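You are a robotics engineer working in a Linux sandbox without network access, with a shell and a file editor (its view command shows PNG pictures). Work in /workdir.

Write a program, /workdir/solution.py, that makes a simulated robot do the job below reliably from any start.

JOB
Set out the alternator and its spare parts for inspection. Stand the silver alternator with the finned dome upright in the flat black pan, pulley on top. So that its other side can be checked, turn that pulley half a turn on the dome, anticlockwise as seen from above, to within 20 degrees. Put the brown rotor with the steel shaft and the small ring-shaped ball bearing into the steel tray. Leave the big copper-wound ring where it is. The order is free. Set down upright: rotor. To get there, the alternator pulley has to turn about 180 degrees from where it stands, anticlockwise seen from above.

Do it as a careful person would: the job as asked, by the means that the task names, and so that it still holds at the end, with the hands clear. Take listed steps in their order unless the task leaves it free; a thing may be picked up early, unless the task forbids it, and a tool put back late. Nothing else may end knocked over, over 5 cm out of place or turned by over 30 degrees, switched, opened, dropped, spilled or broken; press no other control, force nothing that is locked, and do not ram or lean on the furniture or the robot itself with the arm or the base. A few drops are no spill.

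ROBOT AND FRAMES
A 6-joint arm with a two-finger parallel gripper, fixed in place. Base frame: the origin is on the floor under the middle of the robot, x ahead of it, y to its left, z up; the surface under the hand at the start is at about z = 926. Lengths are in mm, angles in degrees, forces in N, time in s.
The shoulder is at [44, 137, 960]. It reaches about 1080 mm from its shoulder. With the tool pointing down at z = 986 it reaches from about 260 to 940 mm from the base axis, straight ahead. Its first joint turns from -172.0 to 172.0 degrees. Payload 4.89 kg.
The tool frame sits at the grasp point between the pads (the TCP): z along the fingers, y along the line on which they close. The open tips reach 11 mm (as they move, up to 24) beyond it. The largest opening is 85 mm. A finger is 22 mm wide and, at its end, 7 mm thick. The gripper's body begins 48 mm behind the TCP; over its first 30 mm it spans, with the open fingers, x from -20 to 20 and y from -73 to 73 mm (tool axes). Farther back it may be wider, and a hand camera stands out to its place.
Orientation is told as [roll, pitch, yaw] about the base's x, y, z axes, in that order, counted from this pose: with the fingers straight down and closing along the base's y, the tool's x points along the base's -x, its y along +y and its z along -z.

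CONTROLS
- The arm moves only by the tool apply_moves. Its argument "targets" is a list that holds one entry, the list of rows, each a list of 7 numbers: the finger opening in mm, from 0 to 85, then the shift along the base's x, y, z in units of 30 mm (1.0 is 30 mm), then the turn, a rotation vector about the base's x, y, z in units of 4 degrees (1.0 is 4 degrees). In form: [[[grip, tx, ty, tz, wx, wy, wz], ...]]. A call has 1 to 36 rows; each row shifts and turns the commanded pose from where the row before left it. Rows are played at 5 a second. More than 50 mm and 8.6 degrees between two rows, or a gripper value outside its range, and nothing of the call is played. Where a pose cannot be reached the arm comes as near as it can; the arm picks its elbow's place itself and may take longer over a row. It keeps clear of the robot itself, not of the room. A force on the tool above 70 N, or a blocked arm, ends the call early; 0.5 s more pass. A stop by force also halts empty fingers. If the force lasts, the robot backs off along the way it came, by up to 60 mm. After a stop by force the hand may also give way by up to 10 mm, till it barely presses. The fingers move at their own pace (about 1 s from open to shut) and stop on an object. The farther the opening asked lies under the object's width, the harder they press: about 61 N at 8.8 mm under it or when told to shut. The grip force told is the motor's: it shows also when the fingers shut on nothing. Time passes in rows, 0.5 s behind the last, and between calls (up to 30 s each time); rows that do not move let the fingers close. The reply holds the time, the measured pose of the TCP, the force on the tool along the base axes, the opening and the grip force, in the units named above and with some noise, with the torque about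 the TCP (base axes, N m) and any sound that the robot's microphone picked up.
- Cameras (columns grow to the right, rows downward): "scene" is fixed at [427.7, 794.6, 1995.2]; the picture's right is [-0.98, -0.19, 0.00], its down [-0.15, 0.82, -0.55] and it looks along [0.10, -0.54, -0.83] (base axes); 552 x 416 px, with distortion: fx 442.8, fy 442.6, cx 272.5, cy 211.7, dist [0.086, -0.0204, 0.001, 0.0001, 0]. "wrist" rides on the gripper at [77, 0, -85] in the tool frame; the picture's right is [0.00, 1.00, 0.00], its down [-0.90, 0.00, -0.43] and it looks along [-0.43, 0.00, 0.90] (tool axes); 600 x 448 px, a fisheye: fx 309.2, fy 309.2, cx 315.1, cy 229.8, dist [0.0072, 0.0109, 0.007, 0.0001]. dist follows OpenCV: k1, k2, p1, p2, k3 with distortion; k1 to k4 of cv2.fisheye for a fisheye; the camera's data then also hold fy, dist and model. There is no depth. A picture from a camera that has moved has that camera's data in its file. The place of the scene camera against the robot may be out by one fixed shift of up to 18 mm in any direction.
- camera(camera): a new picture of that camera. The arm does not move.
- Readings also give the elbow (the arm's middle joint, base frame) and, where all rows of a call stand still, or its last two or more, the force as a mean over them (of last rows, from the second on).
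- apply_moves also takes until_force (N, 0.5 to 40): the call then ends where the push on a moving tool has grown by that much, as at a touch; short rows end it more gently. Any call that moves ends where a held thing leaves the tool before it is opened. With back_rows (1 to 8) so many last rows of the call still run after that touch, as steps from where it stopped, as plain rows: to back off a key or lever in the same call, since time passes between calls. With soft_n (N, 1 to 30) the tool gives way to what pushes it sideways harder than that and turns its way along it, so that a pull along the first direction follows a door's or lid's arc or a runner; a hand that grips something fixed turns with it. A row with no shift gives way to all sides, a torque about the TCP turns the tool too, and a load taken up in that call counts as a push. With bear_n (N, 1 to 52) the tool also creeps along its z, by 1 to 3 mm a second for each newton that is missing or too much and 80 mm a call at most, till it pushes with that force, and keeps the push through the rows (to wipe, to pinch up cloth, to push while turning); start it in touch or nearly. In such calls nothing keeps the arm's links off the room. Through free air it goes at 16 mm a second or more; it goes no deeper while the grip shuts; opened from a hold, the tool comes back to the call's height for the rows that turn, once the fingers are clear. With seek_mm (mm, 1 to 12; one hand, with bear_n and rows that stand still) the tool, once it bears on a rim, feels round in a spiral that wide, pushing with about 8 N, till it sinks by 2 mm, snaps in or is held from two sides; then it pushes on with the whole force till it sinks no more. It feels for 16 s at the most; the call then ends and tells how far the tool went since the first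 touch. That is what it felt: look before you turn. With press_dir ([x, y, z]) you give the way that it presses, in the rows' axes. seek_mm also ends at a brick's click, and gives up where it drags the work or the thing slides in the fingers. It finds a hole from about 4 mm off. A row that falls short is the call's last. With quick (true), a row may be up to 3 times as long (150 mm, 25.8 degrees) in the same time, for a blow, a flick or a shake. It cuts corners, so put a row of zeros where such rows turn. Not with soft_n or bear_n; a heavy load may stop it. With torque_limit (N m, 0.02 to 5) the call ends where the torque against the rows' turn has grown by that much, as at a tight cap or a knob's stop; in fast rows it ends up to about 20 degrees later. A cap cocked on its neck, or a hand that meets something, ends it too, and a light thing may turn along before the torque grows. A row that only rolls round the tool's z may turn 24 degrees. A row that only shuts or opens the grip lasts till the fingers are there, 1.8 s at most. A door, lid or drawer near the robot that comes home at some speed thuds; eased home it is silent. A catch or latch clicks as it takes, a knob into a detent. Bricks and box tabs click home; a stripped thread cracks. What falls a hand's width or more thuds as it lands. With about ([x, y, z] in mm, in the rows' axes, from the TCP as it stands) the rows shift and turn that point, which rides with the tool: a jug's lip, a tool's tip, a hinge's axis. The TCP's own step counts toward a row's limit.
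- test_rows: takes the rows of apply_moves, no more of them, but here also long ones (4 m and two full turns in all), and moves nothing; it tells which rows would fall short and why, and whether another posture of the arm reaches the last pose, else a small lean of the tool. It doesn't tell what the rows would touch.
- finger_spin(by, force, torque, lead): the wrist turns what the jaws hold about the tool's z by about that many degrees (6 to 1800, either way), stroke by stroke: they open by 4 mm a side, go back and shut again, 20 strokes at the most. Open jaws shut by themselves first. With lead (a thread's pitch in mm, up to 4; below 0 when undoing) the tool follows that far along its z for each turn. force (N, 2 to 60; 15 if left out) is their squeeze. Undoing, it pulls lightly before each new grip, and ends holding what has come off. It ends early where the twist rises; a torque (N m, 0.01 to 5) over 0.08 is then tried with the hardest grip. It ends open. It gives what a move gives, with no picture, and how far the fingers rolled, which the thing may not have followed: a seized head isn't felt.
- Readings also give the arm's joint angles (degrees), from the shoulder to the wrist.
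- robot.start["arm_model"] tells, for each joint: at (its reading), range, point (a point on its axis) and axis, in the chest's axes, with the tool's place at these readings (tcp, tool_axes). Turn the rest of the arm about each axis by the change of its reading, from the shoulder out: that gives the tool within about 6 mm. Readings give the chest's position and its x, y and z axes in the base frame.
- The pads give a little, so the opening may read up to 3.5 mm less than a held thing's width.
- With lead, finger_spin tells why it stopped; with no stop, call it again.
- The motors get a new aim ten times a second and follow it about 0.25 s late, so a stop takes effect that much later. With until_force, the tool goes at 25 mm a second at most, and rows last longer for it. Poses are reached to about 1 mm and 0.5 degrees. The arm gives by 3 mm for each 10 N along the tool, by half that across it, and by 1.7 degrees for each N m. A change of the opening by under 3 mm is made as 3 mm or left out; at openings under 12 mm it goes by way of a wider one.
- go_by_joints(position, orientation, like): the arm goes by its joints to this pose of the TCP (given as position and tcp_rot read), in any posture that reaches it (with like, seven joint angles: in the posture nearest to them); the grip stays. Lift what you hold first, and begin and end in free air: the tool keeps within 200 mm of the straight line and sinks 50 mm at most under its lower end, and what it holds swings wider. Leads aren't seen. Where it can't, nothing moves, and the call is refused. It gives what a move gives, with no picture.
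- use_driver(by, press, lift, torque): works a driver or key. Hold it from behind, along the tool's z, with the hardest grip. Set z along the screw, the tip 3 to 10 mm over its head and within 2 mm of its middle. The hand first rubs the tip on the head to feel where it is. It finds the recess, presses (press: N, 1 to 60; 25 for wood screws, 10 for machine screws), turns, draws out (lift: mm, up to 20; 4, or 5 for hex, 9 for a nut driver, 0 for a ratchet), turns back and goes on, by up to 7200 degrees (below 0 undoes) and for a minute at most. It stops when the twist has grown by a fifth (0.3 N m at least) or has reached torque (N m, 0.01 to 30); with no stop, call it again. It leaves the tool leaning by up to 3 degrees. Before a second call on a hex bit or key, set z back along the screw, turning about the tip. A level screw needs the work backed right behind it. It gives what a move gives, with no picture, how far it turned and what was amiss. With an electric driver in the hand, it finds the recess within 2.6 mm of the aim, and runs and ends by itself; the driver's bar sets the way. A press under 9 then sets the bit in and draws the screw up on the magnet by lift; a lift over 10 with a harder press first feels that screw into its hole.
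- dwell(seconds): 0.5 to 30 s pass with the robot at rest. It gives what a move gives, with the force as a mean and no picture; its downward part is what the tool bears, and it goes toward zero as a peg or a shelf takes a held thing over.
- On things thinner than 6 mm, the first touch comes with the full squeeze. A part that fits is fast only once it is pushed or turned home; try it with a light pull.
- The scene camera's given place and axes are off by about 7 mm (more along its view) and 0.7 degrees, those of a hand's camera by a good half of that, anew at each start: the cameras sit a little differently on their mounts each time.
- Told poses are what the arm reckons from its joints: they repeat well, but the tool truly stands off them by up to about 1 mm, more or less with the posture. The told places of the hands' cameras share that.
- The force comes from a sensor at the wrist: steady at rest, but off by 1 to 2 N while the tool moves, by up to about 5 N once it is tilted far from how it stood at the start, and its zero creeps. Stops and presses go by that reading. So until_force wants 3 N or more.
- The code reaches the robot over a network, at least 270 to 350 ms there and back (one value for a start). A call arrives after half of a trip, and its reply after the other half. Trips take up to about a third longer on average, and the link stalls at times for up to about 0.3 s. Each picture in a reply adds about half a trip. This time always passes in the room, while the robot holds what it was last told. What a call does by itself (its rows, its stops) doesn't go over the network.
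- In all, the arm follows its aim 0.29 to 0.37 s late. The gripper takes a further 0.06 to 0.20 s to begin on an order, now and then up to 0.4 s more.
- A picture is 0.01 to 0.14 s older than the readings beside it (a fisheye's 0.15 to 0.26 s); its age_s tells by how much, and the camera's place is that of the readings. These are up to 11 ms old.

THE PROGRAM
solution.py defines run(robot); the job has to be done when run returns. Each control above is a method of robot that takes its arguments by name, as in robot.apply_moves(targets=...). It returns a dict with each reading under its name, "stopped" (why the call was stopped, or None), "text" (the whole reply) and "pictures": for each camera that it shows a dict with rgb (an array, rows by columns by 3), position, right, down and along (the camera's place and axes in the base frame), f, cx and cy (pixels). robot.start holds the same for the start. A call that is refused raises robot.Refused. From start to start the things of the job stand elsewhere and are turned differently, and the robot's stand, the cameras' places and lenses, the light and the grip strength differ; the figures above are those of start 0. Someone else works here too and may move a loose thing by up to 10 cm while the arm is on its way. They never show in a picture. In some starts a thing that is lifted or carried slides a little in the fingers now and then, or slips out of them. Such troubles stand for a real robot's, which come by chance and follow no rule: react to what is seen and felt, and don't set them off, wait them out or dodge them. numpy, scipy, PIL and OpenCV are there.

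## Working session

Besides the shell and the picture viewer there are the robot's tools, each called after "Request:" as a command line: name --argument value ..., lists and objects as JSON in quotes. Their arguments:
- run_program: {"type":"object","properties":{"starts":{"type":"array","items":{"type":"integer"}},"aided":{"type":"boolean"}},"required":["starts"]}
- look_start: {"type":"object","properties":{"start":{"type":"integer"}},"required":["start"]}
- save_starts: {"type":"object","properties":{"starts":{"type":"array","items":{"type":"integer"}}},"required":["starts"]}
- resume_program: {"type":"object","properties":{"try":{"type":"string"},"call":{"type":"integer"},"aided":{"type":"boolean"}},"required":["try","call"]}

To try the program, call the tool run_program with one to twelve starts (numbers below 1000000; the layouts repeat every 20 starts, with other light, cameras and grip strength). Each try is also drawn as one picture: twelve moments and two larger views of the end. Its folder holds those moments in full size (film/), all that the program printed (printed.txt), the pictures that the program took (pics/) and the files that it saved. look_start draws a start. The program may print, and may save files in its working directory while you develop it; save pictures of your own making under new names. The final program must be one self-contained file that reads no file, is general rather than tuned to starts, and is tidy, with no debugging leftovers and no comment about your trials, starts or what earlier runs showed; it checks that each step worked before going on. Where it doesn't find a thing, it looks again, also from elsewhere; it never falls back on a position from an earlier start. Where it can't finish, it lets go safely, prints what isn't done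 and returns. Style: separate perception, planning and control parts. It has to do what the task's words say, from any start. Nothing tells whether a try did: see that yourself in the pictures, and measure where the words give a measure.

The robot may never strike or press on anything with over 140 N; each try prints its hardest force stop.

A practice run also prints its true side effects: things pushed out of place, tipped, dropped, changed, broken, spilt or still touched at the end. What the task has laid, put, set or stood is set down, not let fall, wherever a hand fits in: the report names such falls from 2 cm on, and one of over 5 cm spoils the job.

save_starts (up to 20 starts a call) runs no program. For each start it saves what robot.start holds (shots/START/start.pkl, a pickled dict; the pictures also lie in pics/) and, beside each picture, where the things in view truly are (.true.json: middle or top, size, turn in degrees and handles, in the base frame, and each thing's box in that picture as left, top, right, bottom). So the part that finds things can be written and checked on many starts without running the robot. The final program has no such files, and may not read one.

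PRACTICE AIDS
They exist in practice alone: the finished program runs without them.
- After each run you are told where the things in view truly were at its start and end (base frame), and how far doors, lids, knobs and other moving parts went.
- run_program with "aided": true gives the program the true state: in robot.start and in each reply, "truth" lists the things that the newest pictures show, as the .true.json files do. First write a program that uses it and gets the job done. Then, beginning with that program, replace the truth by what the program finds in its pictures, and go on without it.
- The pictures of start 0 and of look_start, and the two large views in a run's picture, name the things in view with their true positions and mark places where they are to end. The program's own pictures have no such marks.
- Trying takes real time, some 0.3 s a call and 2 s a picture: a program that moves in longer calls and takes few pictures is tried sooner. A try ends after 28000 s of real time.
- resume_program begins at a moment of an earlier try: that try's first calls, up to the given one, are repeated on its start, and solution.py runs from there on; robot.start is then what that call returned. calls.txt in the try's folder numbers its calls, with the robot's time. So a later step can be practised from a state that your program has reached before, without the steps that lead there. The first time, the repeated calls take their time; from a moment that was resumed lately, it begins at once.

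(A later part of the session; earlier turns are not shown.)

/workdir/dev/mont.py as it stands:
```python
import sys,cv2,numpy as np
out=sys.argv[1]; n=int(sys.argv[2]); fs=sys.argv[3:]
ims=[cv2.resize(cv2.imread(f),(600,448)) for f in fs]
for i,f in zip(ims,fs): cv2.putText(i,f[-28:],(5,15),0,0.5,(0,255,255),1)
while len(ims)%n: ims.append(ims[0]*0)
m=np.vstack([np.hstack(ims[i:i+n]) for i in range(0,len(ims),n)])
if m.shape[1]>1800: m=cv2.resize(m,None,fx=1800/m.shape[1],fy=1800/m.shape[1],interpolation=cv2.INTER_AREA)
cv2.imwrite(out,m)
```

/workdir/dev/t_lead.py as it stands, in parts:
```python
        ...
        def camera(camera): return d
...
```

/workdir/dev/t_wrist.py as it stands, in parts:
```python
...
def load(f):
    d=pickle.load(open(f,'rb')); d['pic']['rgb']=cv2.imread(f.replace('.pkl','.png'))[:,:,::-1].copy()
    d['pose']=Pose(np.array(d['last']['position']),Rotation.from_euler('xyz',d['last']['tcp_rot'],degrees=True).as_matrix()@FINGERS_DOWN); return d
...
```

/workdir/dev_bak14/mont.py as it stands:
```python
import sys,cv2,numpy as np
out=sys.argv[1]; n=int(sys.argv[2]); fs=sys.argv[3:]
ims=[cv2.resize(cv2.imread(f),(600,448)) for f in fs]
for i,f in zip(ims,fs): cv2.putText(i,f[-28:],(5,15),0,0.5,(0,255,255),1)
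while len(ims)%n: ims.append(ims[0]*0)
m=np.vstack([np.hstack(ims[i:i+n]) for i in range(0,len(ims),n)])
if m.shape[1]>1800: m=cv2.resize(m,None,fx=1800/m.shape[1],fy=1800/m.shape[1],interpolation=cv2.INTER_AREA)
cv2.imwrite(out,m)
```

```bash
cd /workdir && for d in 010_start1 010_start12 010_start4 011_start11 011_start21 011_start30 011_start8 013_start1 013_start11 014_start130 015_start201 015_start205; do [ -f runs/$d/log.txt ] && { echo "=== $d $(grep feel_bench runs/$d/log.txt | cut -c1-60)"; grep -B9 -A0 "closed to 0 mm, which is not the bearing" runs/$d/log.txt | grep -v "transfer\|PRINT" | cut -c1-170; grep -A14 "closed to 0 mm, which is not the bearing" runs/$d/log.txt | grep "bearing" | grep -v PRINT | cut -c1-150; }; done | head -130
```

```text
=== 010_start1    >> feel_bench (np.float64(926.0604487197168), [928.0, 105
41 apply 6  t 107.9 [842.4, -346.7, 1019.2] [-0.1, 0.2, 130.2] F [0.1, 0.9, 0.5] T [-0.14, 0.03, 0.01] w 85.1 0.0  
42 apply 3  t 109.6 [842.5, -346.6, 1019.4] [-0.1, 0.2, 130.2] F [0.12, 0.81, 0.47] T [-0.13, 0.04, 0.01] w 85.1 0.0  
43 camera {'camera': 'wrist'}
44 apply 14 {'until_force': 10} t 114.0 [842.4, -346.4, 949.7] [-0.1, 0.2, 130.2] F [0.1, 0.1, 0.6] T [-0.02, 0.01, 0.02] w 66.4 0.2  
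      TRUE ball bearing [795.0, -414.0, 934.0, -160.0, 0, 0]
45 apply 3  t 116.8 [842.5, -346.7, 950.9] [0.1, 0.1, 130.2] F [-0.14, 0.04, 2.08] T [-0.04, 0.06, 0.04] w 0.0 46.3  
46 apply 3  t 119.5 [842.8, -347.1, 949.6] [0.0, 0.0, 130.2] F [0.77, 0.41, 0.87] T [-0.03, 0.09, 0.01] w 66.1 0.1  
47 apply 7  t 121.9 [843.2, -347.3, 1020.1] [-0.1, 0.1, 130.2] F [0.3, 0.1, -0.1] T [-0.02, 0.05, -0.01] w 66.1 0.1  
   >> study ('bearing', True, (array([ 794.3, -414.2]), 0.0, 'ERR', array([-0.7, -0.2])), 56, 0.0)
   >> study ('bearing', True, (array([ 793.8, -415. ]), 0.0, 'ERR', array([-1.2, -1. ])), 53, 0.0)
   >> transfer ('bearing', (Grasp(xy=array([ 793.8, -415. ]), heading=np.int64(-60), lean=np.int64(0)), np.float64(0.6806405013414621)), None)
=== 010_start12    >> feel_bench (np.float64(924.8604487197168), [926.0, 105
41 apply 6  t 99.7 [738.1, -273.8, 1018.3] [-0.2, 0.1, 119.7] F [-0.6, 0.7, 0.0] T [-0.12, -0.06, 0.0] w 85.1 0.0  
42 apply 3  t 101.3 [738.0, -273.4, 1018.4] [-0.1, 0.1, 119.8] F [-0.03, 0.91, -0.23] T [-0.14, -0.01, 0.01] w 85.1 0.0  
43 camera {'camera': 'wrist'}
44 apply 14 {'until_force': 10} t 105.7 [738.0, -273.3, 948.0] [-0.1, 0.1, 119.8] F [0.0, 0.5, -0.5] T [-0.1, 0.0, 0.01] w 66.1 0.1  
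      TRUE ball bearing [679.0, -268.0, 933.0, 153.0, 0, 0]
45 apply 3  t 108.5 [737.3, -273.5, 949.7] [0.0, 0.1, 119.8] F [-1.74, 0.04, 2.27] T [-0.03, -0.06, 0.01] w 0.0 39.4  
46 apply 3  t 111.1 [737.6, -273.6, 948.0] [-0.1, 0.0, 119.9] F [-0.65, 0.91, 0.68] T [-0.18, -0.12, -0.01] w 66.5 0.0  
47 apply 7  t 113.5 [737.7, -273.6, 1018.3] [-0.1, 0.1, 119.9] F [-0.4, 1.0, -0.6] T [-0.17, -0.03, -0.03] w 66.5 0.1  
   >> study ('bearing', True, (array([ 679.8, -271. ]), 0.0, 'ERR', array([ 0.8, -3. ])), 30, 0.0)
   >> study ('bearing', True, (array([ 679.3, -270.7]), 0.0, 'ERR', array([ 0.3, -2.7])), 31, 0.0)
   >> transfer ('bearing', (Grasp(xy=array([ 679.3, -270.7]), heading=np.int64(-75), lean=np.int64(0)), np.float64(1.3382098193164795)), None)
=== 010_start4    >> feel_bench (np.float64(938.6604487197168), [939.0, 106
41 apply 6  t 101.5 [786.0, -387.4, 1032.9] [0.4, 0.1, 100.2] F [-0.2, -0.1, 0.0] T [0.01, -0.03, 0.01] w 85.0 0.1  
42 apply 3  t 103.2 [785.8, -387.4, 1032.8] [0.4, 0.1, 100.2] F [-0.23, -0.21, 0.07] T [0.01, -0.01, 0.01] w 85.0 0.0  
43 camera {'camera': 'wrist'}
44 apply 15 {'until_force': 10} t 107.8 [785.7, -387.4, 962.4] [0.0, 0.0, 99.7] F [0.2, -0.1, -0.2] T [0.02, 0.02, 0.01] w 66.3 0.1  
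      TRUE ball bearing [759.0, -340.0, 945.0, 169.0, 0, 0]
45 apply 3  t 110.2 [786.0, -387.3, 963.3] [0.0, 0.0, 99.7] F [0.68, 0.06, 1.54] T [0.0, -0.02, 0.0] w 0.0 43.4  
46 apply 3  t 113.1 [786.2, -387.0, 962.8] [0.0, 0.0, 99.7] F [-0.05, -0.17, 0.97] T [0.05, -0.01, 0.01] w 66.3 0.0  
47 apply 7  t 115.5 [785.8, -387.0, 1032.8] [0.0, 0.0, 99.7] F [0.3, -0.1, -0.3] T [0.02, 0.04, -0.02] w 66.3 0.0  
   >> study ('bearing', True, (array([ 760.1, -341.6]), 0.0, 'ERR', array([ 1.1, -1.6])), 22, 0.0)
   >> study ('bearing', True, (array([ 759.4, -341.6]), 0.0, 'ERR', array([ 0.4, -1.6])), 24, 0.0)
   >> transfer ('bearing', (Grasp(xy=array([ 759.4, -341.6]), heading=np.int64(-85), lean=np.int64(0)), np.float64(2.2136723746164786)), None)
=== 011_start11    >> feel_bench (np.float64(939.5), [940.0, 1068.0], [array
41 apply 6  t 98.7 [891.8, -213.7, 1032.6] [-0.1, 0.4, 125.1] F [0.1, 0.0, 0.4] T [0.01, -0.02, 0.02] w 85.2 0.0  
42 apply 3  t 100.4 [891.9, -213.6, 1032.7] [-0.1, 0.4, 125.1] F [-0.05, 0.22, 0.42] T [0.01, -0.06, 0.01] w 85.2 0.0  
43 camera {'camera': 'wrist'}
44 apply 14 {'until_force': 10} t 104.7 [892.1, -213.9, 962.5] [0.1, 0.0, 125.1] F [0.1, -0.1, 0.4] T [0.0, -0.02, 0.05] w 66.4 0.1  
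      TRUE ball bearing [880.0, -291.0, 946.0, 152.0, 0, 0]
45 apply 3  t 107.4 [891.8, -213.7, 963.5] [0.0, 0.0, 125.1] F [0.43, 0.33, 1.9] T [0.01, -0.04, 0.01] w 0.0 30.9  
46 apply 3  t 109.7 [892.2, -213.8, 962.1] [0.1, -0.1, 125.1] F [-0.24, -0.07, 1.46] T [0.03, 0.0, -0.01] w 66.0 0.0  
47 apply 7  t 112.2 [892.6, -213.5, 1032.1] [0.1, -0.1, 125.1] F [-0.2, 0.2, -0.5] T [-0.01, -0.06, 0.0] w 66.0 0.2  
   >> study ('bearing', True, (array([ 880.6, -289.9]), 0.0, 'ERR', array([0.6, 1.1])), 32, 0.0)
   >> study ('bearing', True, (array([ 880.1, -289.9]), 0.0, 'ERR', array([0.1, 1.1])), 31, 0.0)
   >> transfer ('bearing', (Grasp(xy=array([ 880.1, -289.9]), heading=np.int64(-65), lean=np.int64(2)), np.float64(4.967542387316815)), None)
=== 011_start21    >> feel_bench (np.float64(927.4), [928.0, 1056.0], [array
41 apply 6  t 106.3 [841.7, -349.4, 1021.9] [-0.3, -0.2, 115.1] F [-0.3, -0.2, 0.1] T [0.05, -0.05, -0.01] w 85.1 0.1  
42 apply 3  t 107.9 [841.7, -349.4, 1021.5] [-0.3, -0.2, 115.1] F [-0.49, 0.28, -0.27] T [0.01, -0.02, -0.01] w 85.1 0.1  
43 camera {'camera': 'wrist'}
44 apply 15 {'until_force': 10} t 112.5 [843.6, -348.2, 950.6] [-0.1, 0.2, 114.6] F [-0.2, 0.3, 0.3] T [-0.02, -0.03, -0.01] w 66.4 0.1  
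      TRUE ball bearing [880.0, -269.0, 934.0, -165.0, 0, 0]
45 apply 3  t 115.3 [843.4, -348.1, 951.5] [0.0, 0.1, 114.6] F [-0.73, 0.19, 1.48] T [0.02, -0.04, 0.03] w 0.0 46.3  
46 apply 3  t 117.8 [843.1, -348.0, 950.7] [-0.1, 0.1, 114.6] F [-0.24, 0.3, 1.13] T [0.02, -0.12, 0.0] w 66.4 0.1  
47 apply 7  t 120.2 [843.3, -348.1, 1020.3] [-0.1, 0.1, 114.6] F [-0.1, 0.3, -0.3] T [-0.03, -0.01, -0.02] w 66.4 0.0  
   >> study ('bearing', True, (array([ 879., -272.]), 0.0, 'ERR', array([-1., -3.])), 37, 0.0)
   >> study ('bearing', True, (array([ 879.2, -272. ]), 0.0, 'ERR', array([-0.8, -3. ])), 38, 0.0)
   >> transfer ('bearing', (Grasp(xy=array([ 879.2, -272. ]), heading=np.int64(-60), lean=np.int64(0)), np.float64(0.7800846070514802)), None)
=== 011_start30    >> feel_bench (np.float64(923.3), [923.0, 1051.0], [array
41 apply 6  t 100.6 [865.2, 104.0, 1016.2] [-0.1, 0.1, 170.0] F [0.2, 0.6, 0.6] T [-0.1, 0.02, 0.0] w 85.2 0.1  
      TRUE breather pipe [793.0, 545.0, 930.0, -94.0, 0, 0]
42 apply 3  t 102.1 [865.1, 104.1, 1016.6] [-0.1, 0.2, 170.0] F [-0.05, 0.36, 0.51] T [-0.04, 0.0, 0.0] w 85.2 0.0  
43 camera {'camera': 'wrist'}
44 apply 14 {'until_force': 10} t 106.5 [865.1, 104.2, 946.7] [0.1, -0.3, 170.0] F [0.4, 0.5, 0.7] T [-0.07, 0.03, -0.01] w 66.4 0.0  
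      TRUE ball bearing [797.0, 105.0, 930.0, -92.0, 0, 0]
45 apply 3  t 109.0 [865.1, 104.2, 947.2] [0.1, -0.3, 170.0] F [0.27, 0.69, 1.37] T [-0.11, 0.02, 0.01] w 0.0 44.2  
46 apply 3  t 111.5 [865.0, 103.9, 946.7] [0.1, -0.2, 170.0] F [-0.07, 0.32, 0.79] T [-0.04, -0.07, -0.01] w 66.8 0.0  
47 apply 7  t 113.8 [865.3, 104.0, 1016.8] [0.1, -0.2, 170.0] F [-0.1, 0.3, 0.4] T [-0.01, -0.04, 0.0] w 66.8 0.1  
   >> study ('bearing', True, (array([797.3, 106.9]), 0.0, 'ERR', array([0.3, 1.9])), 8, 0.0)
   >> study ('bearing', True, (array([797.5, 106.7]), 0.0, 'ERR', array([0.5, 1.7])), 9, 0.0)
   >> transfer ('bearing', (Grasp(xy=array([797.5, 106.7]), heading=np.int64(-10), lean=np.int64(0)), np.float64(3.668567255620094)), None)
=== 011_start8    >> feel_bench (np.float64(929.8), [930.0, 1058.0], [array
41 apply 8  t 130.9 [409.1, -170.9, 1022.8] [0.2, 0.1, 55.1] F [0.1, 0.4, 0.7] T [-0.06, 0.02, 0.02] w 85.3 0.0  
42 apply 3  t 132.5 [409.0, -170.5, 1023.0] [0.2, 0.1, 55.1] F [0.24, 0.41, 0.7] T [-0.07, 0.03, 0.01] w 85.3 0.2  
43 camera {'camera': 'wrist'}
44 apply 14 {'until_force': 10} t 137.0 [408.7, -168.7, 952.7] [-0.1, -0.1, 55.2] F [0.2, 0.0, 1.3] T [0.0, 0.03, 0.02] w 65.9 0.1  
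      TRUE ball bearing [405.0, -78.0, 937.0, 57.0, 0, 0]
45 apply 3  t 139.8 [408.4, -168.5, 953.9] [-0.1, -0.1, 55.1] F [-0.45, 0.72, 2.55] T [-0.14, 0.03, -0.02] w 0.0 40.1  
46 apply 3  t 142.4 [408.9, -169.4, 952.7] [-0.2, 0.0, 55.2] F [-0.04, 0.18, 0.88] T [0.0, -0.04, 0.01] w 65.9 0.1  
47 apply 7  t 144.8 [408.4, -168.7, 1023.1] [-0.2, 0.0, 55.2] F [0.6, 0.0, -0.1] T [-0.01, 0.08, 0.0] w 65.9 0.2  
   >> study ('bearing', True, (array([405.3, -78. ]), 0.0, 'ERR', array([0.3, 0. ])), 150, 0.0)
   >> study ('bearing', True, (array([405.3, -77.7]), 0.0, 'ERR', array([0.3, 0.3])), 120, 0.0)
   >> transfer ('bearing', (Grasp(xy=array([405.3, -77.7]), heading=np.int64(-125), lean=np.int64(0)), np.float64(6.614376750855827)), None)
=== 013_start1    >> feel_bench (np.float64(926.8), [928.0, 1056.0], [array
41 apply 6  t 91.8 [842.4, -347.6, 1019.7] [-0.4, 0.0, 125.4] F [0.2, 0.4, 0.4] T [-0.08, 0.04, 0.02] w 85.1 0.0  
42 apply 3  t 93.4 [842.5, -347.5, 1019.9] [-0.4, 0.1, 125.4] F [0.22, 0.42, 0.5] T [-0.08, 0.04, 0.03] w 85.1 0.1  
43 camera {'camera': 'wrist'}
44 apply 14 {'until_force': 10} t 97.8 [842.5, -345.6, 950.3] [0.0, 0.0, 125.1] F [0.6, 0.2, 0.2] T [-0.04, 0.09, 0.02] w 66.4 0.0  
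      TRUE ball bearing [889.0, -435.0, 934.0, -154.0, 0, 0]
45 apply 3  t 100.2 [842.4, -345.4, 950.9] [0.0, 0.0, 124.8] F [0.28, 0.66, 1.45] T [-0.1, 0.07, -0.01] w 0.0 45.8  
46 apply 3  t 102.7 [842.4, -345.2, 949.7] [0.1, -0.2, 124.8] F [0.45, 0.61, 1.19] T [-0.06, 0.02, 0.01] w 66.1 0.0  
47 apply 7  t 105.1 [842.7, -345.5, 1019.9] [0.1, -0.2, 124.8] F [0.6, -0.2, -0.1] T [0.02, 0.07, 0.0] w 66.1 0.1  
   >> study ('bearing', True, (array([ 887. , -434.6]), 0.0, 'ERR', array([-2. ,  0.4])), 47, 0.0)
   >> study ('bearing', True, (array([ 887.3, -434.8]), 0.0, 'ERR', array([-1.7,  0.2])), 47, 0.0)
   >> transfer ('bearing', (Grasp(xy=array([ 887.3, -434.8]), heading=np.int64(-45), lean=np.int64(12)), np.float64(14.791017938227581)), None)
=== 013_start11    >> feel_bench (np.float64(939.4), [940.0, 1068.0], [array
59 apply 6  t 124.4 [771.1, -225.8, 1032.4] [0.0, 0.0, 125.2] F [0.3, 0.2, 0.2] T [-0.03, 0.03, 0.01] w 85.2 0.0  
60 apply 3  t 126.0 [771.0, -225.7, 1032.3] [0.0, 0.0, 125.2] F [0.08, 0.21, 0.58] T [0.0, 0.0, 0.01] w 84.8 0.1  
61 camera {'camera': 'wrist'}
62 apply 14 {'until_force': 10} t 130.2 [771.2, -225.8, 962.0] [0.0, 0.0, 125.2] F [0.1, 0.1, 0.3] T [0.0, 0.0, 0.02] w 66.0 0.1  
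      TRUE ball bearing [714.0, -149.0, 946.0, 179.0, 0, 0]
63 apply 3  t 133.0 [771.4, -225.7, 963.3] [0.0, 0.0, 125.2] F [0.1, -0.03, 2.17] T [0.07, 0.04, 0.02] w 0.0 35.9  
64 apply 3  t 135.5 [771.3, -226.0, 962.8] [-0.1, -0.1, 125.2] F [0.37, 0.11, 0.91] T [-0.01, 0.01, 0.01] w 66.4 0.1  
65 apply 7  t 137.9 [771.2, -225.7, 1032.5] [-0.1, 0.0, 125.2] F [0.1, -0.4, -0.8] T [0.08, -0.01, 0.01] w 66.4 0.0  
   >> study ('bearing', True, (array([ 714.1, -147.8]), 0.0, 'ERR', array([0.1, 1.2])), 34, 0.0)
   >> transfer ('bearing', (Grasp(xy=array([ 714.1, -147.8]), heading=np.int64(-55), lean=np.int64(0)), np.float64(4.0132054129254255)), None)
=== 014_start130    >> feel_bench (np.float64(922.7), [923.0, 1051.0], [array
42 apply 6  t 109.5 [865.0, 102.3, 1016.3] [0.0, 0.0, -156.2] F [-0.5, -0.7, 0.9] T [0.11, -0.07, 0.01] w 85.2 0.1  
      TRUE breather pipe [793.0, 545.0, 930.0, -94.0, 0, 0]
43 apply 3  t 111.1 [865.0, 102.2, 1016.6] [-0.1, 0.1, -156.2] F [-0.58, -0.7, 0.55] T [0.12, -0.06, 0.0] w 85.2 0.0  
44 camera {'camera': 'wrist'}
45 apply 15 {'until_force': 10} t 116.0 [864.7, 102.0, 946.1] [-0.1, 0.0, -156.2] F [-0.3, 0.1, 1.5] T [-0.01, -0.03, 0.0] w 66.0 0.1  
      TRUE ball bearing [793.0, 139.0, 930.0, -95.0, 0, 0]
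46 apply 3  t 118.8 [864.9, 102.0, 946.8] [0.0, 0.0, -156.2] F [0.0, 0.09, 2.09] T [0.03, 0.0, 0.0] w 0.0 44.7  
47 apply 3  t 121.5 [864.6, 102.6, 945.9] [0.0, 0.0, -156.1] F [-0.09, -0.36, 1.42] T [0.04, -0.06, 0.0] w 66.0 0.0  
48 apply 7  t 123.9 [864.8, 102.4, 1016.2] [0.0, 0.0, -156.1] F [-0.5, -0.6, 0.1] T [0.09, -0.05, 0.0] w 66.0 0.1  
   >> study ('bearing', True, (array([793.1, 138.9]), 0.0, 'ERR', array([ 0.1, -0.1])), 9, 0.0)
   >> study ('bearing', True, (array([792.9, 138.9]), 0.0, 'ERR', array([-0.1, -0.1])), 10, 0.0)
   >> transfer ('bearing', (Grasp(xy=array([792.9, 138.9]), heading=np.int64(24), lean=np.int64(0)), np.float64(2.7943791278120615)), None)
```

```bash
cd /workdir && python dev/mont.py /tmp/m.png 3 runs/025_start406/pics/{058,062,071,075,079,089,097,101,127}_wrist.png; ls runs/025_start406/film
```

```text
00_0s.png
01_19s.png
02_49s.png
03_68s.png
04_85s.png
05_115s.png
06_145s.png
07_174s.png
08_210s.png
09_252s.png
10_319s.png
11_356s.png
```

View /tmp/m.png

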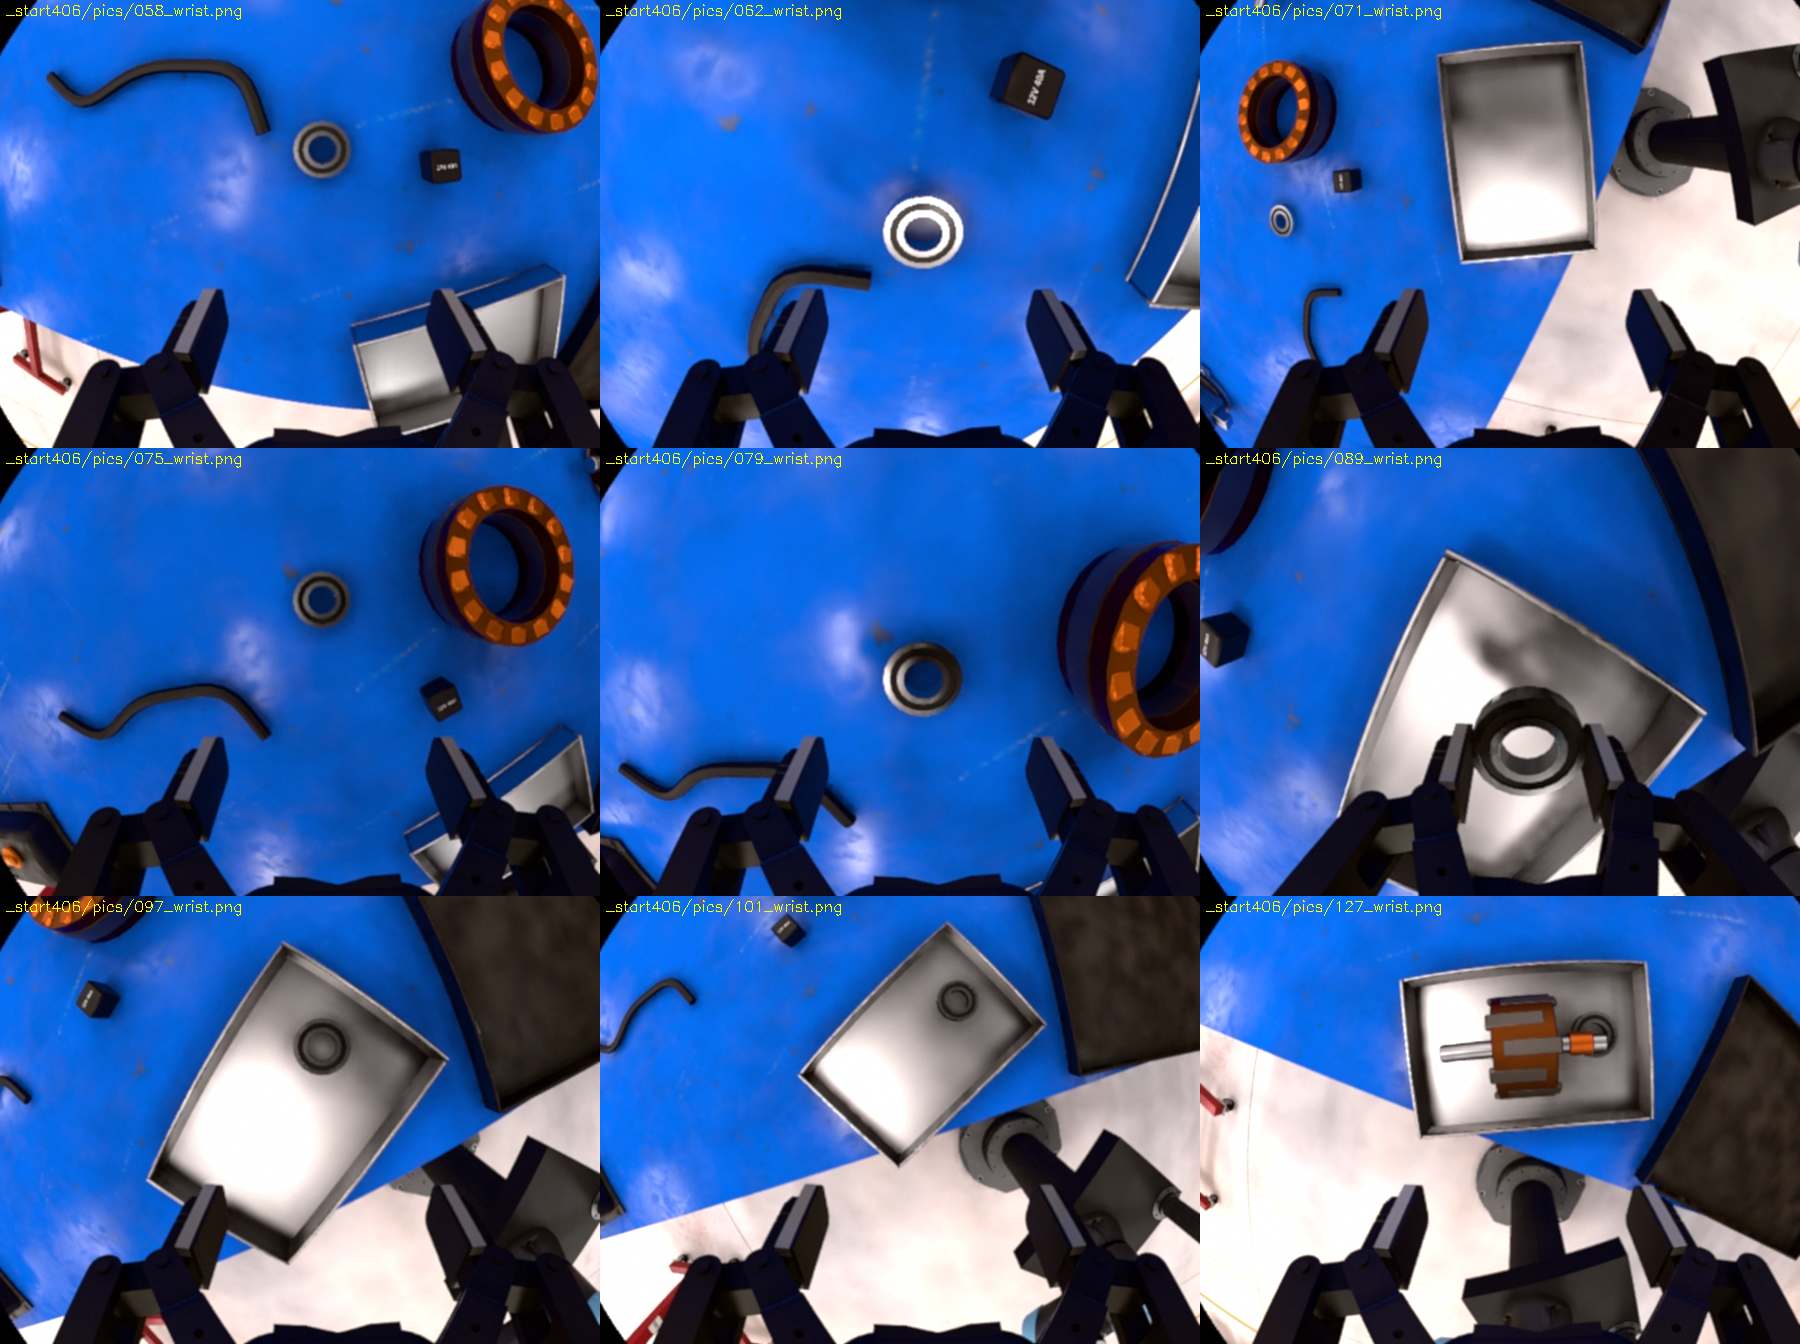

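```bash
cd /workdir && python - <<'EOF'
import json,numpy as np
for n in ('062','079','089'):
    d=json.load(open(f'runs/025_start406/pics/{n}_wrist.json'))
    r,dn,a=[np.array(d[k]) for k in ('right','down','along')]
    z=-0.43*dn+0.90*a; x=-0.9*dn-0.43*a
    print(n,d['position'],'heading',np.degrees(np.arctan2(x[1],x[0])).round(1),'lean',np.degrees(np.arcsin(x[2])).round(1))
EOF
cat > solution.py <<'EOF'
def show(d):
    print({k: d.get(k) for k in ('clock','position','tcp_rot','contact_force','width','gripper_force','stopped')})
    print([(t['name'], t.get('centre'), t.get('yaw'), t.get('tilt')) for t in d.get('truth', []) if 'bearing' in t['name']])
def run(robot):
    show(robot.start)
    raise SystemExit(1)
EOF
cp solution.py dev/probe_show.txt
```

```text
062 [851.2, -189.5, 1102.3] heading -94.1 lean 0.0
079 [976.1, -234.1, 1110.2] heading -47.6 lean 6.4
089 [592.3, -277.1, 1097.0] heading -74.3 lean 6.4
```

Request:
resume_program --try "025_start406" --call 58 --aided true

```text
start 406: the program crashed; ended at 146 s after 0 calls; force stops 0; side effects: bearing small tipped; picture: runs/026_start406/film.png
truly, at the start (base frame, mm): alternator middle [510.0, -862.0, 988.0], turned -22.0 degrees; drip pan top [355.0, -461.0, 928.0], turned 44.0 degrees; alternator pulley middle [510.0, -862.0, 1067.0], turned to -0.0 degrees (shut 0.0, open 360.0); alternator rotor middle [800.0, -548.0, 968.0], turned 60.0 degrees; tray far top [582.0, -150.0, 928.0], turned 76.0 degrees; ball bearing middle [855.0, -113.0, 931.0], turned -30.0 degrees
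truly, at the end (base frame, mm): 
truly, parts that move: alternator pulley turns from 0 (shut) to 360 (open) degrees: -0 at the start, -0 to -0 on the way, -0 at the end
{'clock': 146.1, 'position': [931.0, -186.4, 1018.6], 'tcp_rot': [0.1, 6.3, 132.3], 'contact_force': [-0.3, -0.1, -0.2], 'width': 84.8, 'gripper_force': 0.1, 'stopped': None}
[]
```

```bash
cd /workdir && cat > solution.py <<'EOF'
def show(d):
    print({k: d.get(k) for k in ('clock','position','tcp_rot','contact_force','width','gripper_force','stopped') if k in d})
    print([(t['name'], t.get('centre'), t.get('yaw'), t.get('tilt')) for t in d.get('truth', []) if 'bearing' in t['name'] or 'pipe' in t['name']])
def run(robot):
    show(robot.start)
    show(robot.camera(camera='wrist'))
    show(robot.camera(camera='scene'))
    raise SystemExit(1)
EOF
```

```text
(no output)
```

Request:
resume_program --try "025_start406" --call 47 --aided true

```text
start 406: the program crashed; ended at 122 s after 2 calls; force stops 0; side effects: bearing small tipped; picture: runs/027_start406/film.png
truly, at the start (base frame, mm): alternator middle [510.0, -862.0, 988.0], turned -22.0 degrees; drip pan top [355.0, -461.0, 928.0], turned 44.0 degrees; alternator pulley middle [510.0, -862.0, 1067.0], turned to -0.0 degrees (shut 0.0, open 360.0); alternator rotor middle [800.0, -548.0, 968.0], turned 60.0 degrees; tray far top [582.0, -150.0, 928.0], turned 76.0 degrees; ball bearing middle [855.0, -113.0, 931.0], turned -30.0 degrees
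truly, at the end (base frame, mm): 
truly, parts that move: alternator pulley turns from 0 (shut) to 360 (open) degrees: -0 at the start, -0 to -0 on the way, -0 at the end
{'clock': 120.9, 'position': [855.6, -112.3, 947.3], 'tcp_rot': [0.2, -0.1, 85.9], 'contact_force': [0.0, -0.4, 0.1], 'width': 66.5, 'gripper_force': 0.0, 'stopped': None}
[]
{'stopped': None}
[]
{'stopped': None}
[]
```

```bash
cd /workdir && cp dev/good_v3.py solution.py && python - <<'EOF'
import cv2,numpy as np
def crop(f,x,y,r):
    im=cv2.imread(f); return cv2.resize(im[y-r:y+r,x-r:x+r],(400,400),interpolation=cv2.INTER_CUBIC)
p='runs/025_start406/pics/%s_wrist.png'
cv2.imwrite('/tmp/m.png',np.hstack([crop(p%'058',322,149,40),crop(p%'075',321,151,40),crop(p%'062',323,232,55),crop(p%'079',322,231,55)]))
EOF
```

```text
(no output)
```

View /tmp/m.png

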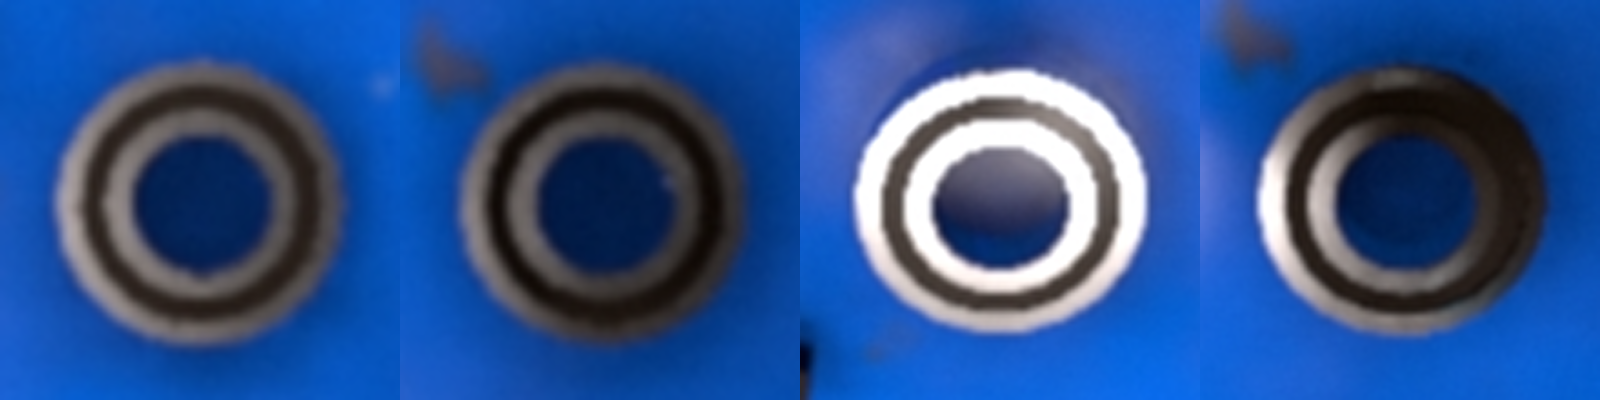

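```bash
cd /workdir && cmp solution.py dev/good_v3.py
```

```text
(no output)
```

Request:
run_program --starts '[410,411,412,413,414,415,416,417,418,419]' --aided false

```text
start 410: the program ran to its end; ended at 343 s after 158 calls; force stops 0; side effects: none; picture: runs/028_start410/film.png
truly, at the start (base frame, mm): alternator middle [931.0, -578.0, 987.0], turned 31.0 degrees; drip pan top [572.0, -473.0, 927.0], turned -178.0 degrees; alternator pulley middle [931.0, -578.0, 1067.0], turned to -0.0 degrees (shut 0.0, open 360.0); alternator rotor middle [621.0, -207.0, 968.0], turned -98.0 degrees; tray far top [540.0, 86.0, 927.0], turned -92.0 degrees; ball bearing middle [865.0, 102.0, 930.0], turned -95.0 degrees; steel parts tray middle [540.0, 86.0, 943.0], turned -92.0 degrees; relay middle [733.0, 22.0, 939.0], turned -74.0 degrees
truly, at the end (base frame, mm): alternator middle [576.0, -470.0, 991.0], turned 34.0 degrees; alternator pulley middle [576.0, -470.0, 1071.0], turned to 181.1 degrees (shut 0.0, open 360.0); alternator rotor middle [539.0, 83.0, 972.0], turned -81.0 degrees; tray far top [540.0, 86.0, 927.0], turned -92.0 degrees; drip pan middle [572.0, -472.0, 938.0], turned -178.0 degrees
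truly, parts that move: alternator pulley turns from 0 (shut) to 360 (open) degrees: -0 at the start, -0 to 181.1 on the way, 181.1 at the end
Setback in putting the bearing into the tray: the fingers closed to 0 mm, which is not the bearing.
All is set out.

start 411: the program ran to its end; ended at 325 s after 143 calls; force stops 0; side effects: none; picture: runs/028_start411/film.png
truly, at the start (base frame, mm): alternator middle [448.0, -760.0, 1004.0], turned -123.0 degrees; drip pan top [154.0, -644.0, 944.0], turned 49.0 degrees; alternator pulley middle [448.0, -760.0, 1083.0], turned to -0.0 degrees (shut 0.0, open 360.0); alternator rotor middle [596.0, -626.0, 984.0], turned 161.0 degrees; tray far top [497.0, -292.0, 944.0], turned -20.0 degrees; ball bearing middle [892.0, -215.0, 946.0], turned 178.0 degrees; steel parts tray middle [497.0, -292.0, 960.0], turned -20.0 degrees; drip pan middle [154.0, -644.0, 955.0], turned 49.0 degrees
truly, at the end (base frame, mm): alternator middle [153.0, -642.0, 1008.0], turned -128.0 degrees; alternator pulley middle [153.0, -642.0, 1087.0], turned to 184.6 degrees (shut 0.0, open 360.0); alternator rotor middle [502.0, -294.0, 988.0], turned 160.0 degrees; ball bearing middle [433.0, -268.0, 950.0], turned 164.0 degrees; drip pan middle [154.0, -644.0, 955.0], turned 49.0 degrees
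truly, parts that move: alternator pulley turns from 0 (shut) to 360 (open) degrees: -0 at the start, -0 to 184.6 on the way, 184.6 at the end
All is set out.

start 412: the program ran to its end; ended at 361 s after 160 calls; force stops 0; side effects: none; picture: runs/028_start412/film.png
truly, at the start (base frame, mm): alternator middle [684.0, -838.0, 990.0], turned 142.0 degrees; drip pan top [381.0, -464.0, 930.0], turned -130.0 degrees; alternator pulley middle [684.0, -838.0, 1069.0], turned to -0.0 degrees (shut 0.0, open 360.0); alternator rotor middle [715.0, -534.0, 971.0], turned -90.0 degrees; tray far top [568.0, -128.0, 930.0], turned 70.0 degrees; ball bearing middle [738.0, -272.0, 933.0], turned 154.0 degrees; steel parts tray middle [568.0, -128.0, 946.0], turned 70.0 degrees
truly, at the end (base frame, mm): alternator middle [379.0, -469.0, 994.0], turned 150.0 degrees; alternator pulley middle [379.0, -469.0, 1073.0], turned to 183.1 degrees (shut 0.0, open 360.0); alternator rotor middle [572.0, -117.0, 975.0], turned -90.0 degrees; tray far top [568.0, -128.0, 930.0], turned 70.0 degrees; ball bearing middle [550.0, -188.0, 937.0], turned 120.0 degrees; drip pan middle [381.0, -464.0, 941.0], turned -130.0 degrees
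truly, parts that move: alternator pulley turns from 0 (shut) to 360 (open) degrees: -0 at the start, -0 to 183.1 on the way, 183.1 at the end
Setback in putting the rotor into the tray: the rotor slipped out of the fingers.
All is set out.

start 413: the program ran to its end; ended at 1170 s after 517 calls; force stops 0; side effects: none; picture: runs/028_start413/film.png
truly, at the start (base frame, mm): alternator middle [484.0, -765.0, 998.0], turned 36.0 degrees; drip pan top [314.0, -484.0, 938.0], turned -136.0 degrees; alternator pulley middle [484.0, -765.0, 1077.0], turned to -0.0 degrees (shut 0.0, open 360.0); alternator rotor middle [615.0, -530.0, 979.0], turned 127.0 degrees; tray far top [674.0, -124.0, 938.0], turned 40.0 degrees; ball bearing middle [627.0, -318.0, 941.0], turned 134.0 degrees; drip pan middle [314.0, -484.0, 949.0], turned -136.0 degrees
truly, at the end (base frame, mm): alternator middle [310.0, -483.0, 1002.0], turned 35.0 degrees; alternator pulley middle [310.0, -483.0, 1081.0], turned to 185.7 degrees (shut 0.0, open 360.0); alternator rotor middle [672.0, -115.0, 983.0], turned 66.0 degrees; ball bearing middle [608.0, -166.0, 945.0], turned 112.0 degrees; drip pan middle [314.0, -484.0, 949.0], turned -136.0 degrees
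truly, parts that move: alternator pulley turns from 0 (shut) to 360 (open) degrees: -0 at the start, -0 to 185.7 on the way, 185.7 at the end
Setback in putting the bearing into the tray: the bearing slipped out of the fingers.
Setback in putting the bearing into the tray: the bearing was not found.
Setback in putting the bearing into the tray: the bearing was not found.
Setback in putting the bearing into the tray: the bearing was not found.
Setback in putting the bearing into the tray: the bearing was not found.
All is set out.

start 414: the program ran to its end; ended at 312 s after 137 calls; force stops 0; side effects: none; picture: runs/028_start414/film.png
truly, at the start (base frame, mm): alternator middle [613.0, -798.0, 986.0], turned -88.0 degrees; drip pan top [425.0, -386.0, 926.0], turned -137.0 degrees; alternator pulley middle [613.0, -798.0, 1065.0], turned to -0.0 degrees (shut 0.0, open 360.0); alternator rotor middle [706.0, -511.0, 967.0], turned 122.0 degrees; tray far top [679.0, -94.0, 926.0], turned 105.0 degrees; ball bearing middle [1063.0, -386.0, 929.0], turned -121.0 degrees; drip pan middle [425.0, -386.0, 937.0], turned -137.0 degrees
truly, at the end (base frame, mm): alternator middle [424.0, -383.0, 990.0], turned -89.0 degrees; alternator pulley middle [424.0, -383.0, 1069.0], turned to 179.1 degrees (shut 0.0, open 360.0); alternator rotor middle [677.0, -83.0, 971.0], turned 126.0 degrees; tray far top [679.0, -94.0, 926.0], turned 105.0 degrees; ball bearing middle [722.0, -141.0, 933.0], turned -117.0 degrees; drip pan middle [425.0, -386.0, 937.0], turned -137.0 degrees
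truly, parts that move: alternator pulley turns from 0 (shut) to 360 (open) degrees: -0 at the start, -0.1 to 179.1 on the way, 179.1 at the end
All is set out.

start 415: the program ran to its end; ended at 305 s after 136 calls; force stops 0; side effects: none; picture: runs/028_start415/film.png
truly, at the start (base frame, mm): alternator middle [104.0, -958.0, 985.0], turned 38.0 degrees; drip pan top [245.0, -508.0, 925.0], turned -78.0 degrees; alternator pulley middle [104.0, -958.0, 1064.0], turned to -0.0 degrees (shut 0.0, open 360.0); alternator rotor middle [387.0, -832.0, 965.0], turned -176.0 degrees; tray far top [524.0, -385.0, 925.0], turned -95.0 degrees; ball bearing middle [592.0, -814.0, 927.0], turned 111.0 degrees; drip pan middle [245.0, -508.0, 936.0], turned -78.0 degrees
truly, at the end (base frame, mm): alternator middle [243.0, -508.0, 989.0], turned 37.0 degrees; alternator pulley middle [243.0, -508.0, 1068.0], turned to 178.5 degrees (shut 0.0, open 360.0); alternator rotor middle [525.0, -379.0, 969.0], turned 104.0 degrees; ball bearing middle [527.0, -453.0, 931.0], turned 107.0 degrees; drip pan middle [245.0, -508.0, 936.0], turned -78.0 degrees; steel parts tray middle [524.0, -385.0, 941.0], turned -95.0 degrees
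truly, parts that move: alternator pulley turns from 0 (shut) to 360 (open) degrees: -0 at the start, -1.5 to 178.5 on the way, 178.5 at the end
All is set out.

start 416: the program ran to its end; ended at 331 s after 148 calls; force stops 0; side effects: none; picture: runs/028_start416/film.png
truly, at the start (base frame, mm): alternator middle [559.0, -845.0, 992.0], turned 102.0 degrees; drip pan top [179.0, -627.0, 932.0], turned -36.0 degrees; alternator pulley middle [559.0, -845.0, 1072.0], turned to -0.0 degrees (shut 0.0, open 360.0); alternator rotor middle [686.0, -630.0, 973.0], turned 52.0 degrees; tray far top [597.0, -135.0, 932.0], turned -137.0 degrees; ball bearing middle [933.0, -308.0, 935.0], turned -104.0 degrees; drip pan middle [179.0, -627.0, 943.0], turned -36.0 degrees
truly, at the end (base frame, mm): alternator middle [179.0, -622.0, 996.0], turned 102.0 degrees; alternator pulley middle [179.0, -622.0, 1076.0], turned to 180.3 degrees (shut 0.0, open 360.0); alternator rotor middle [590.0, -138.0, 977.0], turned 42.0 degrees; tray far top [597.0, -135.0, 932.0], turned -137.0 degrees; ball bearing middle [654.0, -94.0, 939.0], turned -75.0 degrees; drip pan middle [179.0, -627.0, 943.0], turned -36.0 degrees
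truly, parts that move: alternator pulley turns from 0 (shut) to 360 (open) degrees: -0 at the start, -0 to 180.3 on the way, 180.3 at the end
Setback in putting the rotor into the tray: the rotor is not where it was measured.
All is set out.

start 417: the program ran to its end; ended at 317 s after 136 calls; force stops 0; side effects: none; picture: runs/028_start417/film.png
truly, at the start (base frame, mm): alternator middle [345.0, -871.0, 985.0], turned 36.0 degrees; drip pan top [97.0, -630.0, 925.0], turned -143.0 degrees; alternator pulley middle [345.0, -871.0, 1064.0], turned to -0.0 degrees (shut 0.0, open 360.0); alternator rotor middle [775.0, -717.0, 966.0], turned 43.0 degrees; tray far top [549.0, -279.0, 925.0], turned 126.0 degrees; ball bearing middle [888.0, -328.0, 928.0], turned -146.0 degrees; drip pan middle [97.0, -630.0, 936.0], turned -143.0 degrees
truly, at the end (base frame, mm): alternator middle [100.0, -624.0, 989.0], turned 39.0 degrees; alternator pulley middle [100.0, -624.0, 1068.0], turned to 183.2 degrees (shut 0.0, open 360.0); alternator rotor middle [559.0, -291.0, 970.0], turned 96.0 degrees; tray far top [549.0, -279.0, 925.0], turned 126.0 degrees; ball bearing middle [511.0, -224.0, 932.0], turned -158.0 degrees; drip pan middle [97.0, -630.0, 936.0], turned -143.0 degrees
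truly, parts that move: alternator pulley turns from 0 (shut) to 360 (open) degrees: -0 at the start, -0 to 183.2 on the way, 183.2 at the end
All is set out.

start 418: the program ran to its end; ended at 316 s after 142 calls; force stops 0; side effects: none; picture: runs/028_start418/film.png
truly, at the start (base frame, mm): alternator middle [646.0, -810.0, 996.0], turned -19.0 degrees; drip pan top [331.0, -421.0, 936.0], turned 36.0 degrees; alternator pulley middle [646.0, -810.0, 1075.0], turned to -0.0 degrees (shut 0.0, open 360.0); alternator rotor middle [659.0, -533.0, 976.0], turned -145.0 degrees; tray far top [681.0, -34.0, 936.0], turned -1.0 degrees; ball bearing middle [992.0, -369.0, 938.0], turned 124.0 degrees; drip pan middle [331.0, -421.0, 947.0], turned 36.0 degrees
truly, at the end (base frame, mm): alternator middle [329.0, -418.0, 1000.0], turned -17.0 degrees; alternator pulley middle [329.0, -418.0, 1079.0], turned to 182.3 degrees (shut 0.0, open 360.0); alternator rotor middle [662.0, -32.0, 980.0], turned -161.0 degrees; ball bearing middle [748.0, -52.0, 942.0], turned 131.0 degrees; drip pan middle [331.0, -421.0, 947.0], turned 36.0 degrees
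truly, parts that move: alternator pulley turns from 0 (shut) to 360 (open) degrees: -0 at the start, -0 to 182.3 on the way, 182.3 at the end
All is set out.

start 419: the program ran to its end; ended at 305 s after 136 calls; force stops 0; side effects: none; picture: runs/028_start419/film.png
truly, at the start (base frame, mm): alternator middle [586.0, -852.0, 993.0], turned -13.0 degrees; drip pan top [300.0, -515.0, 933.0], turned -125.0 degrees; alternator pulley middle [586.0, -852.0, 1072.0], turned to -0.0 degrees (shut 0.0, open 360.0); alternator rotor middle [714.0, -560.0, 973.0], turned -166.0 degrees; tray far top [603.0, -184.0, 933.0], turned 31.0 degrees; ball bearing middle [1034.0, -339.0, 936.0], turned 114.0 degrees
truly, at the end (base frame, mm): alternator middle [300.0, -514.0, 997.0], turned -32.0 degrees; alternator pulley middle [300.0, -514.0, 1076.0], turned to 180.6 degrees (shut 0.0, open 360.0); alternator rotor middle [585.0, -184.0, 977.0], turned -159.0 degrees; ball bearing middle [648.0, -159.0, 940.0], turned 112.0 degrees; drip pan middle [300.0, -515.0, 944.0], turned -125.0 degrees
truly, parts that move: alternator pulley turns from 0 (shut) to 360 (open) degrees: -0 at the start, -0.6 to 180.6 on the way, 180.6 at the end
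All is set out.
```

```bash
cd /workdir && python dev/mont.py /tmp/m.png 3 $(ls runs/028_start410/pics/*_wrist.png | tail -5 | head -3); ls runs/028_start413/pics | grep png | tr '\n' ' '; awk '{d=$2-p; p=$2; printf "%s:%s%.1f ", $1, ($4=="camera"?"C":""), d}' runs/028_start413/calls.txt | cut -d' ' -f36-80
```

```text
000_scene.png 000_wrist.png 004_wrist.png 008_wrist.png 012_wrist.png 023_wrist.png 034_wrist.png 038_wrist.png 042_wrist.png 046_wrist.png 050_wrist.png 054_wrist.png 058_wrist.png 062_wrist.png 066_wrist.png 081_wrist.png 084_wrist.png 088_wrist.png 089_scene.png 092_wrist.png 096_wrist.png 099_wrist.png 103_wrist.png 106_wrist.png 110_wrist.png 113_wrist.png 117_wrist.png 120_wrist.png 124_wrist.png 127_wrist.png 132_wrist.png 136_wrist.png 139_wrist.png 143_wrist.png 146_wrist.png 149_wrist.png 153_wrist.png 156_wrist.png 159_wrist.png 163_wrist.png 167_wrist.png 172_wrist.png 175_wrist.png 179_wrist.png 182_wrist.png 185_wrist.png 189_wrist.png 192_wrist.png 193_scene.png 196_wrist.png 199_wrist.png 202_wrist.png 206_wrist.png 209_wrist.png 212_wrist.png 215_wrist.png 219_wrist.png 222_wrist.png 225_wrist.png 228_wrist.png 232_wrist.png 235_wrist.png 238_wrist.png 241_wrist.png 245_wrist.png 248_wrist.png 251_wrist.png 254_wrist.png 258_wrist.png 262_wrist.png 267_wrist.png 270_wrist.png 273_wrist.png 276_wrist.png 279_wrist.png 280_scene.png 283_wrist.png 286_wrist.png 289_wrist.png 292_wrist.png 295_wrist.png 299_wrist.png 302_wrist.png 305_wrist.png 308_wrist.png 311_wrist.png 315_wrist.png 318_wrist.png 321_wrist.png 324_wrist.png 327_wrist.png 330_wrist.png 334_wrist.png 337_wrist.png 341_wrist.png 344_wrist.png 347_wrist.png 352_wrist.png 355_wrist.png 358_wrist.png 361_wrist.png 364_wrist.png 367_wrist.png 371_wrist.png 374_wrist.png 375_scene.png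 378_wrist.png 381_wrist.png 384_wrist.png 387_wrist.png 390_wrist.png 393_wrist.png 397_wrist.png 400_wrist.png 403_wrist.png 406_wrist.png 409_wrist.png 412_wrist.png 415_wrist.png 419_wrist.png 422_wrist.png 425_wrist.png 429_wrist.png 432_wrist.png 435_wrist.png 440_wrist.png 443_wrist.png 446_wrist.png 449_wrist.png 452_wrist.png 455_wrist.png 458_wrist.png 461_wrist.png 465_wrist.png 468_wrist.png 471_wrist.png 474_wrist.png 482_wrist.png 490_wrist.png 493_wrist.png 496_wrist.png 499_wrist.png 507_wrist.png 515_wrist.png 518_wrist.png 521_wrist.png 524_wrist.png 532_wrist.png 540_wrist.png 543_wrist.png 546_wrist.png 554_wrist.png 557_wrist.png 560_wrist.png 564_wrist.png 567_wrist.png 570_wrist.png 36:1.6 37:C0.4 38:2.9 39:1.6 40:C0.3 41:24.2 42:1.7 43:C0.4 44:3.0 45:1.6 46:C0.4 47:13.7 48:1.6 49:C0.4 50:4.0 51:2.2 52:2.0 53:1.6 54:3.3 55:2.8 56:1.6 57:2.6 58:2.3 59:2.4 60:1.6 61:C0.4 62:2.9 63:1.6 64:C0.4 65:4.0 66:1.6 67:C0.5 68:C0.9 69:4.3 70:1.6 71:C0.4 72:3.6 73:1.6 74:C0.4 75:3.3 76:1.6 77:C0.4 78:5.4 79:1.6 80:C0.4
```

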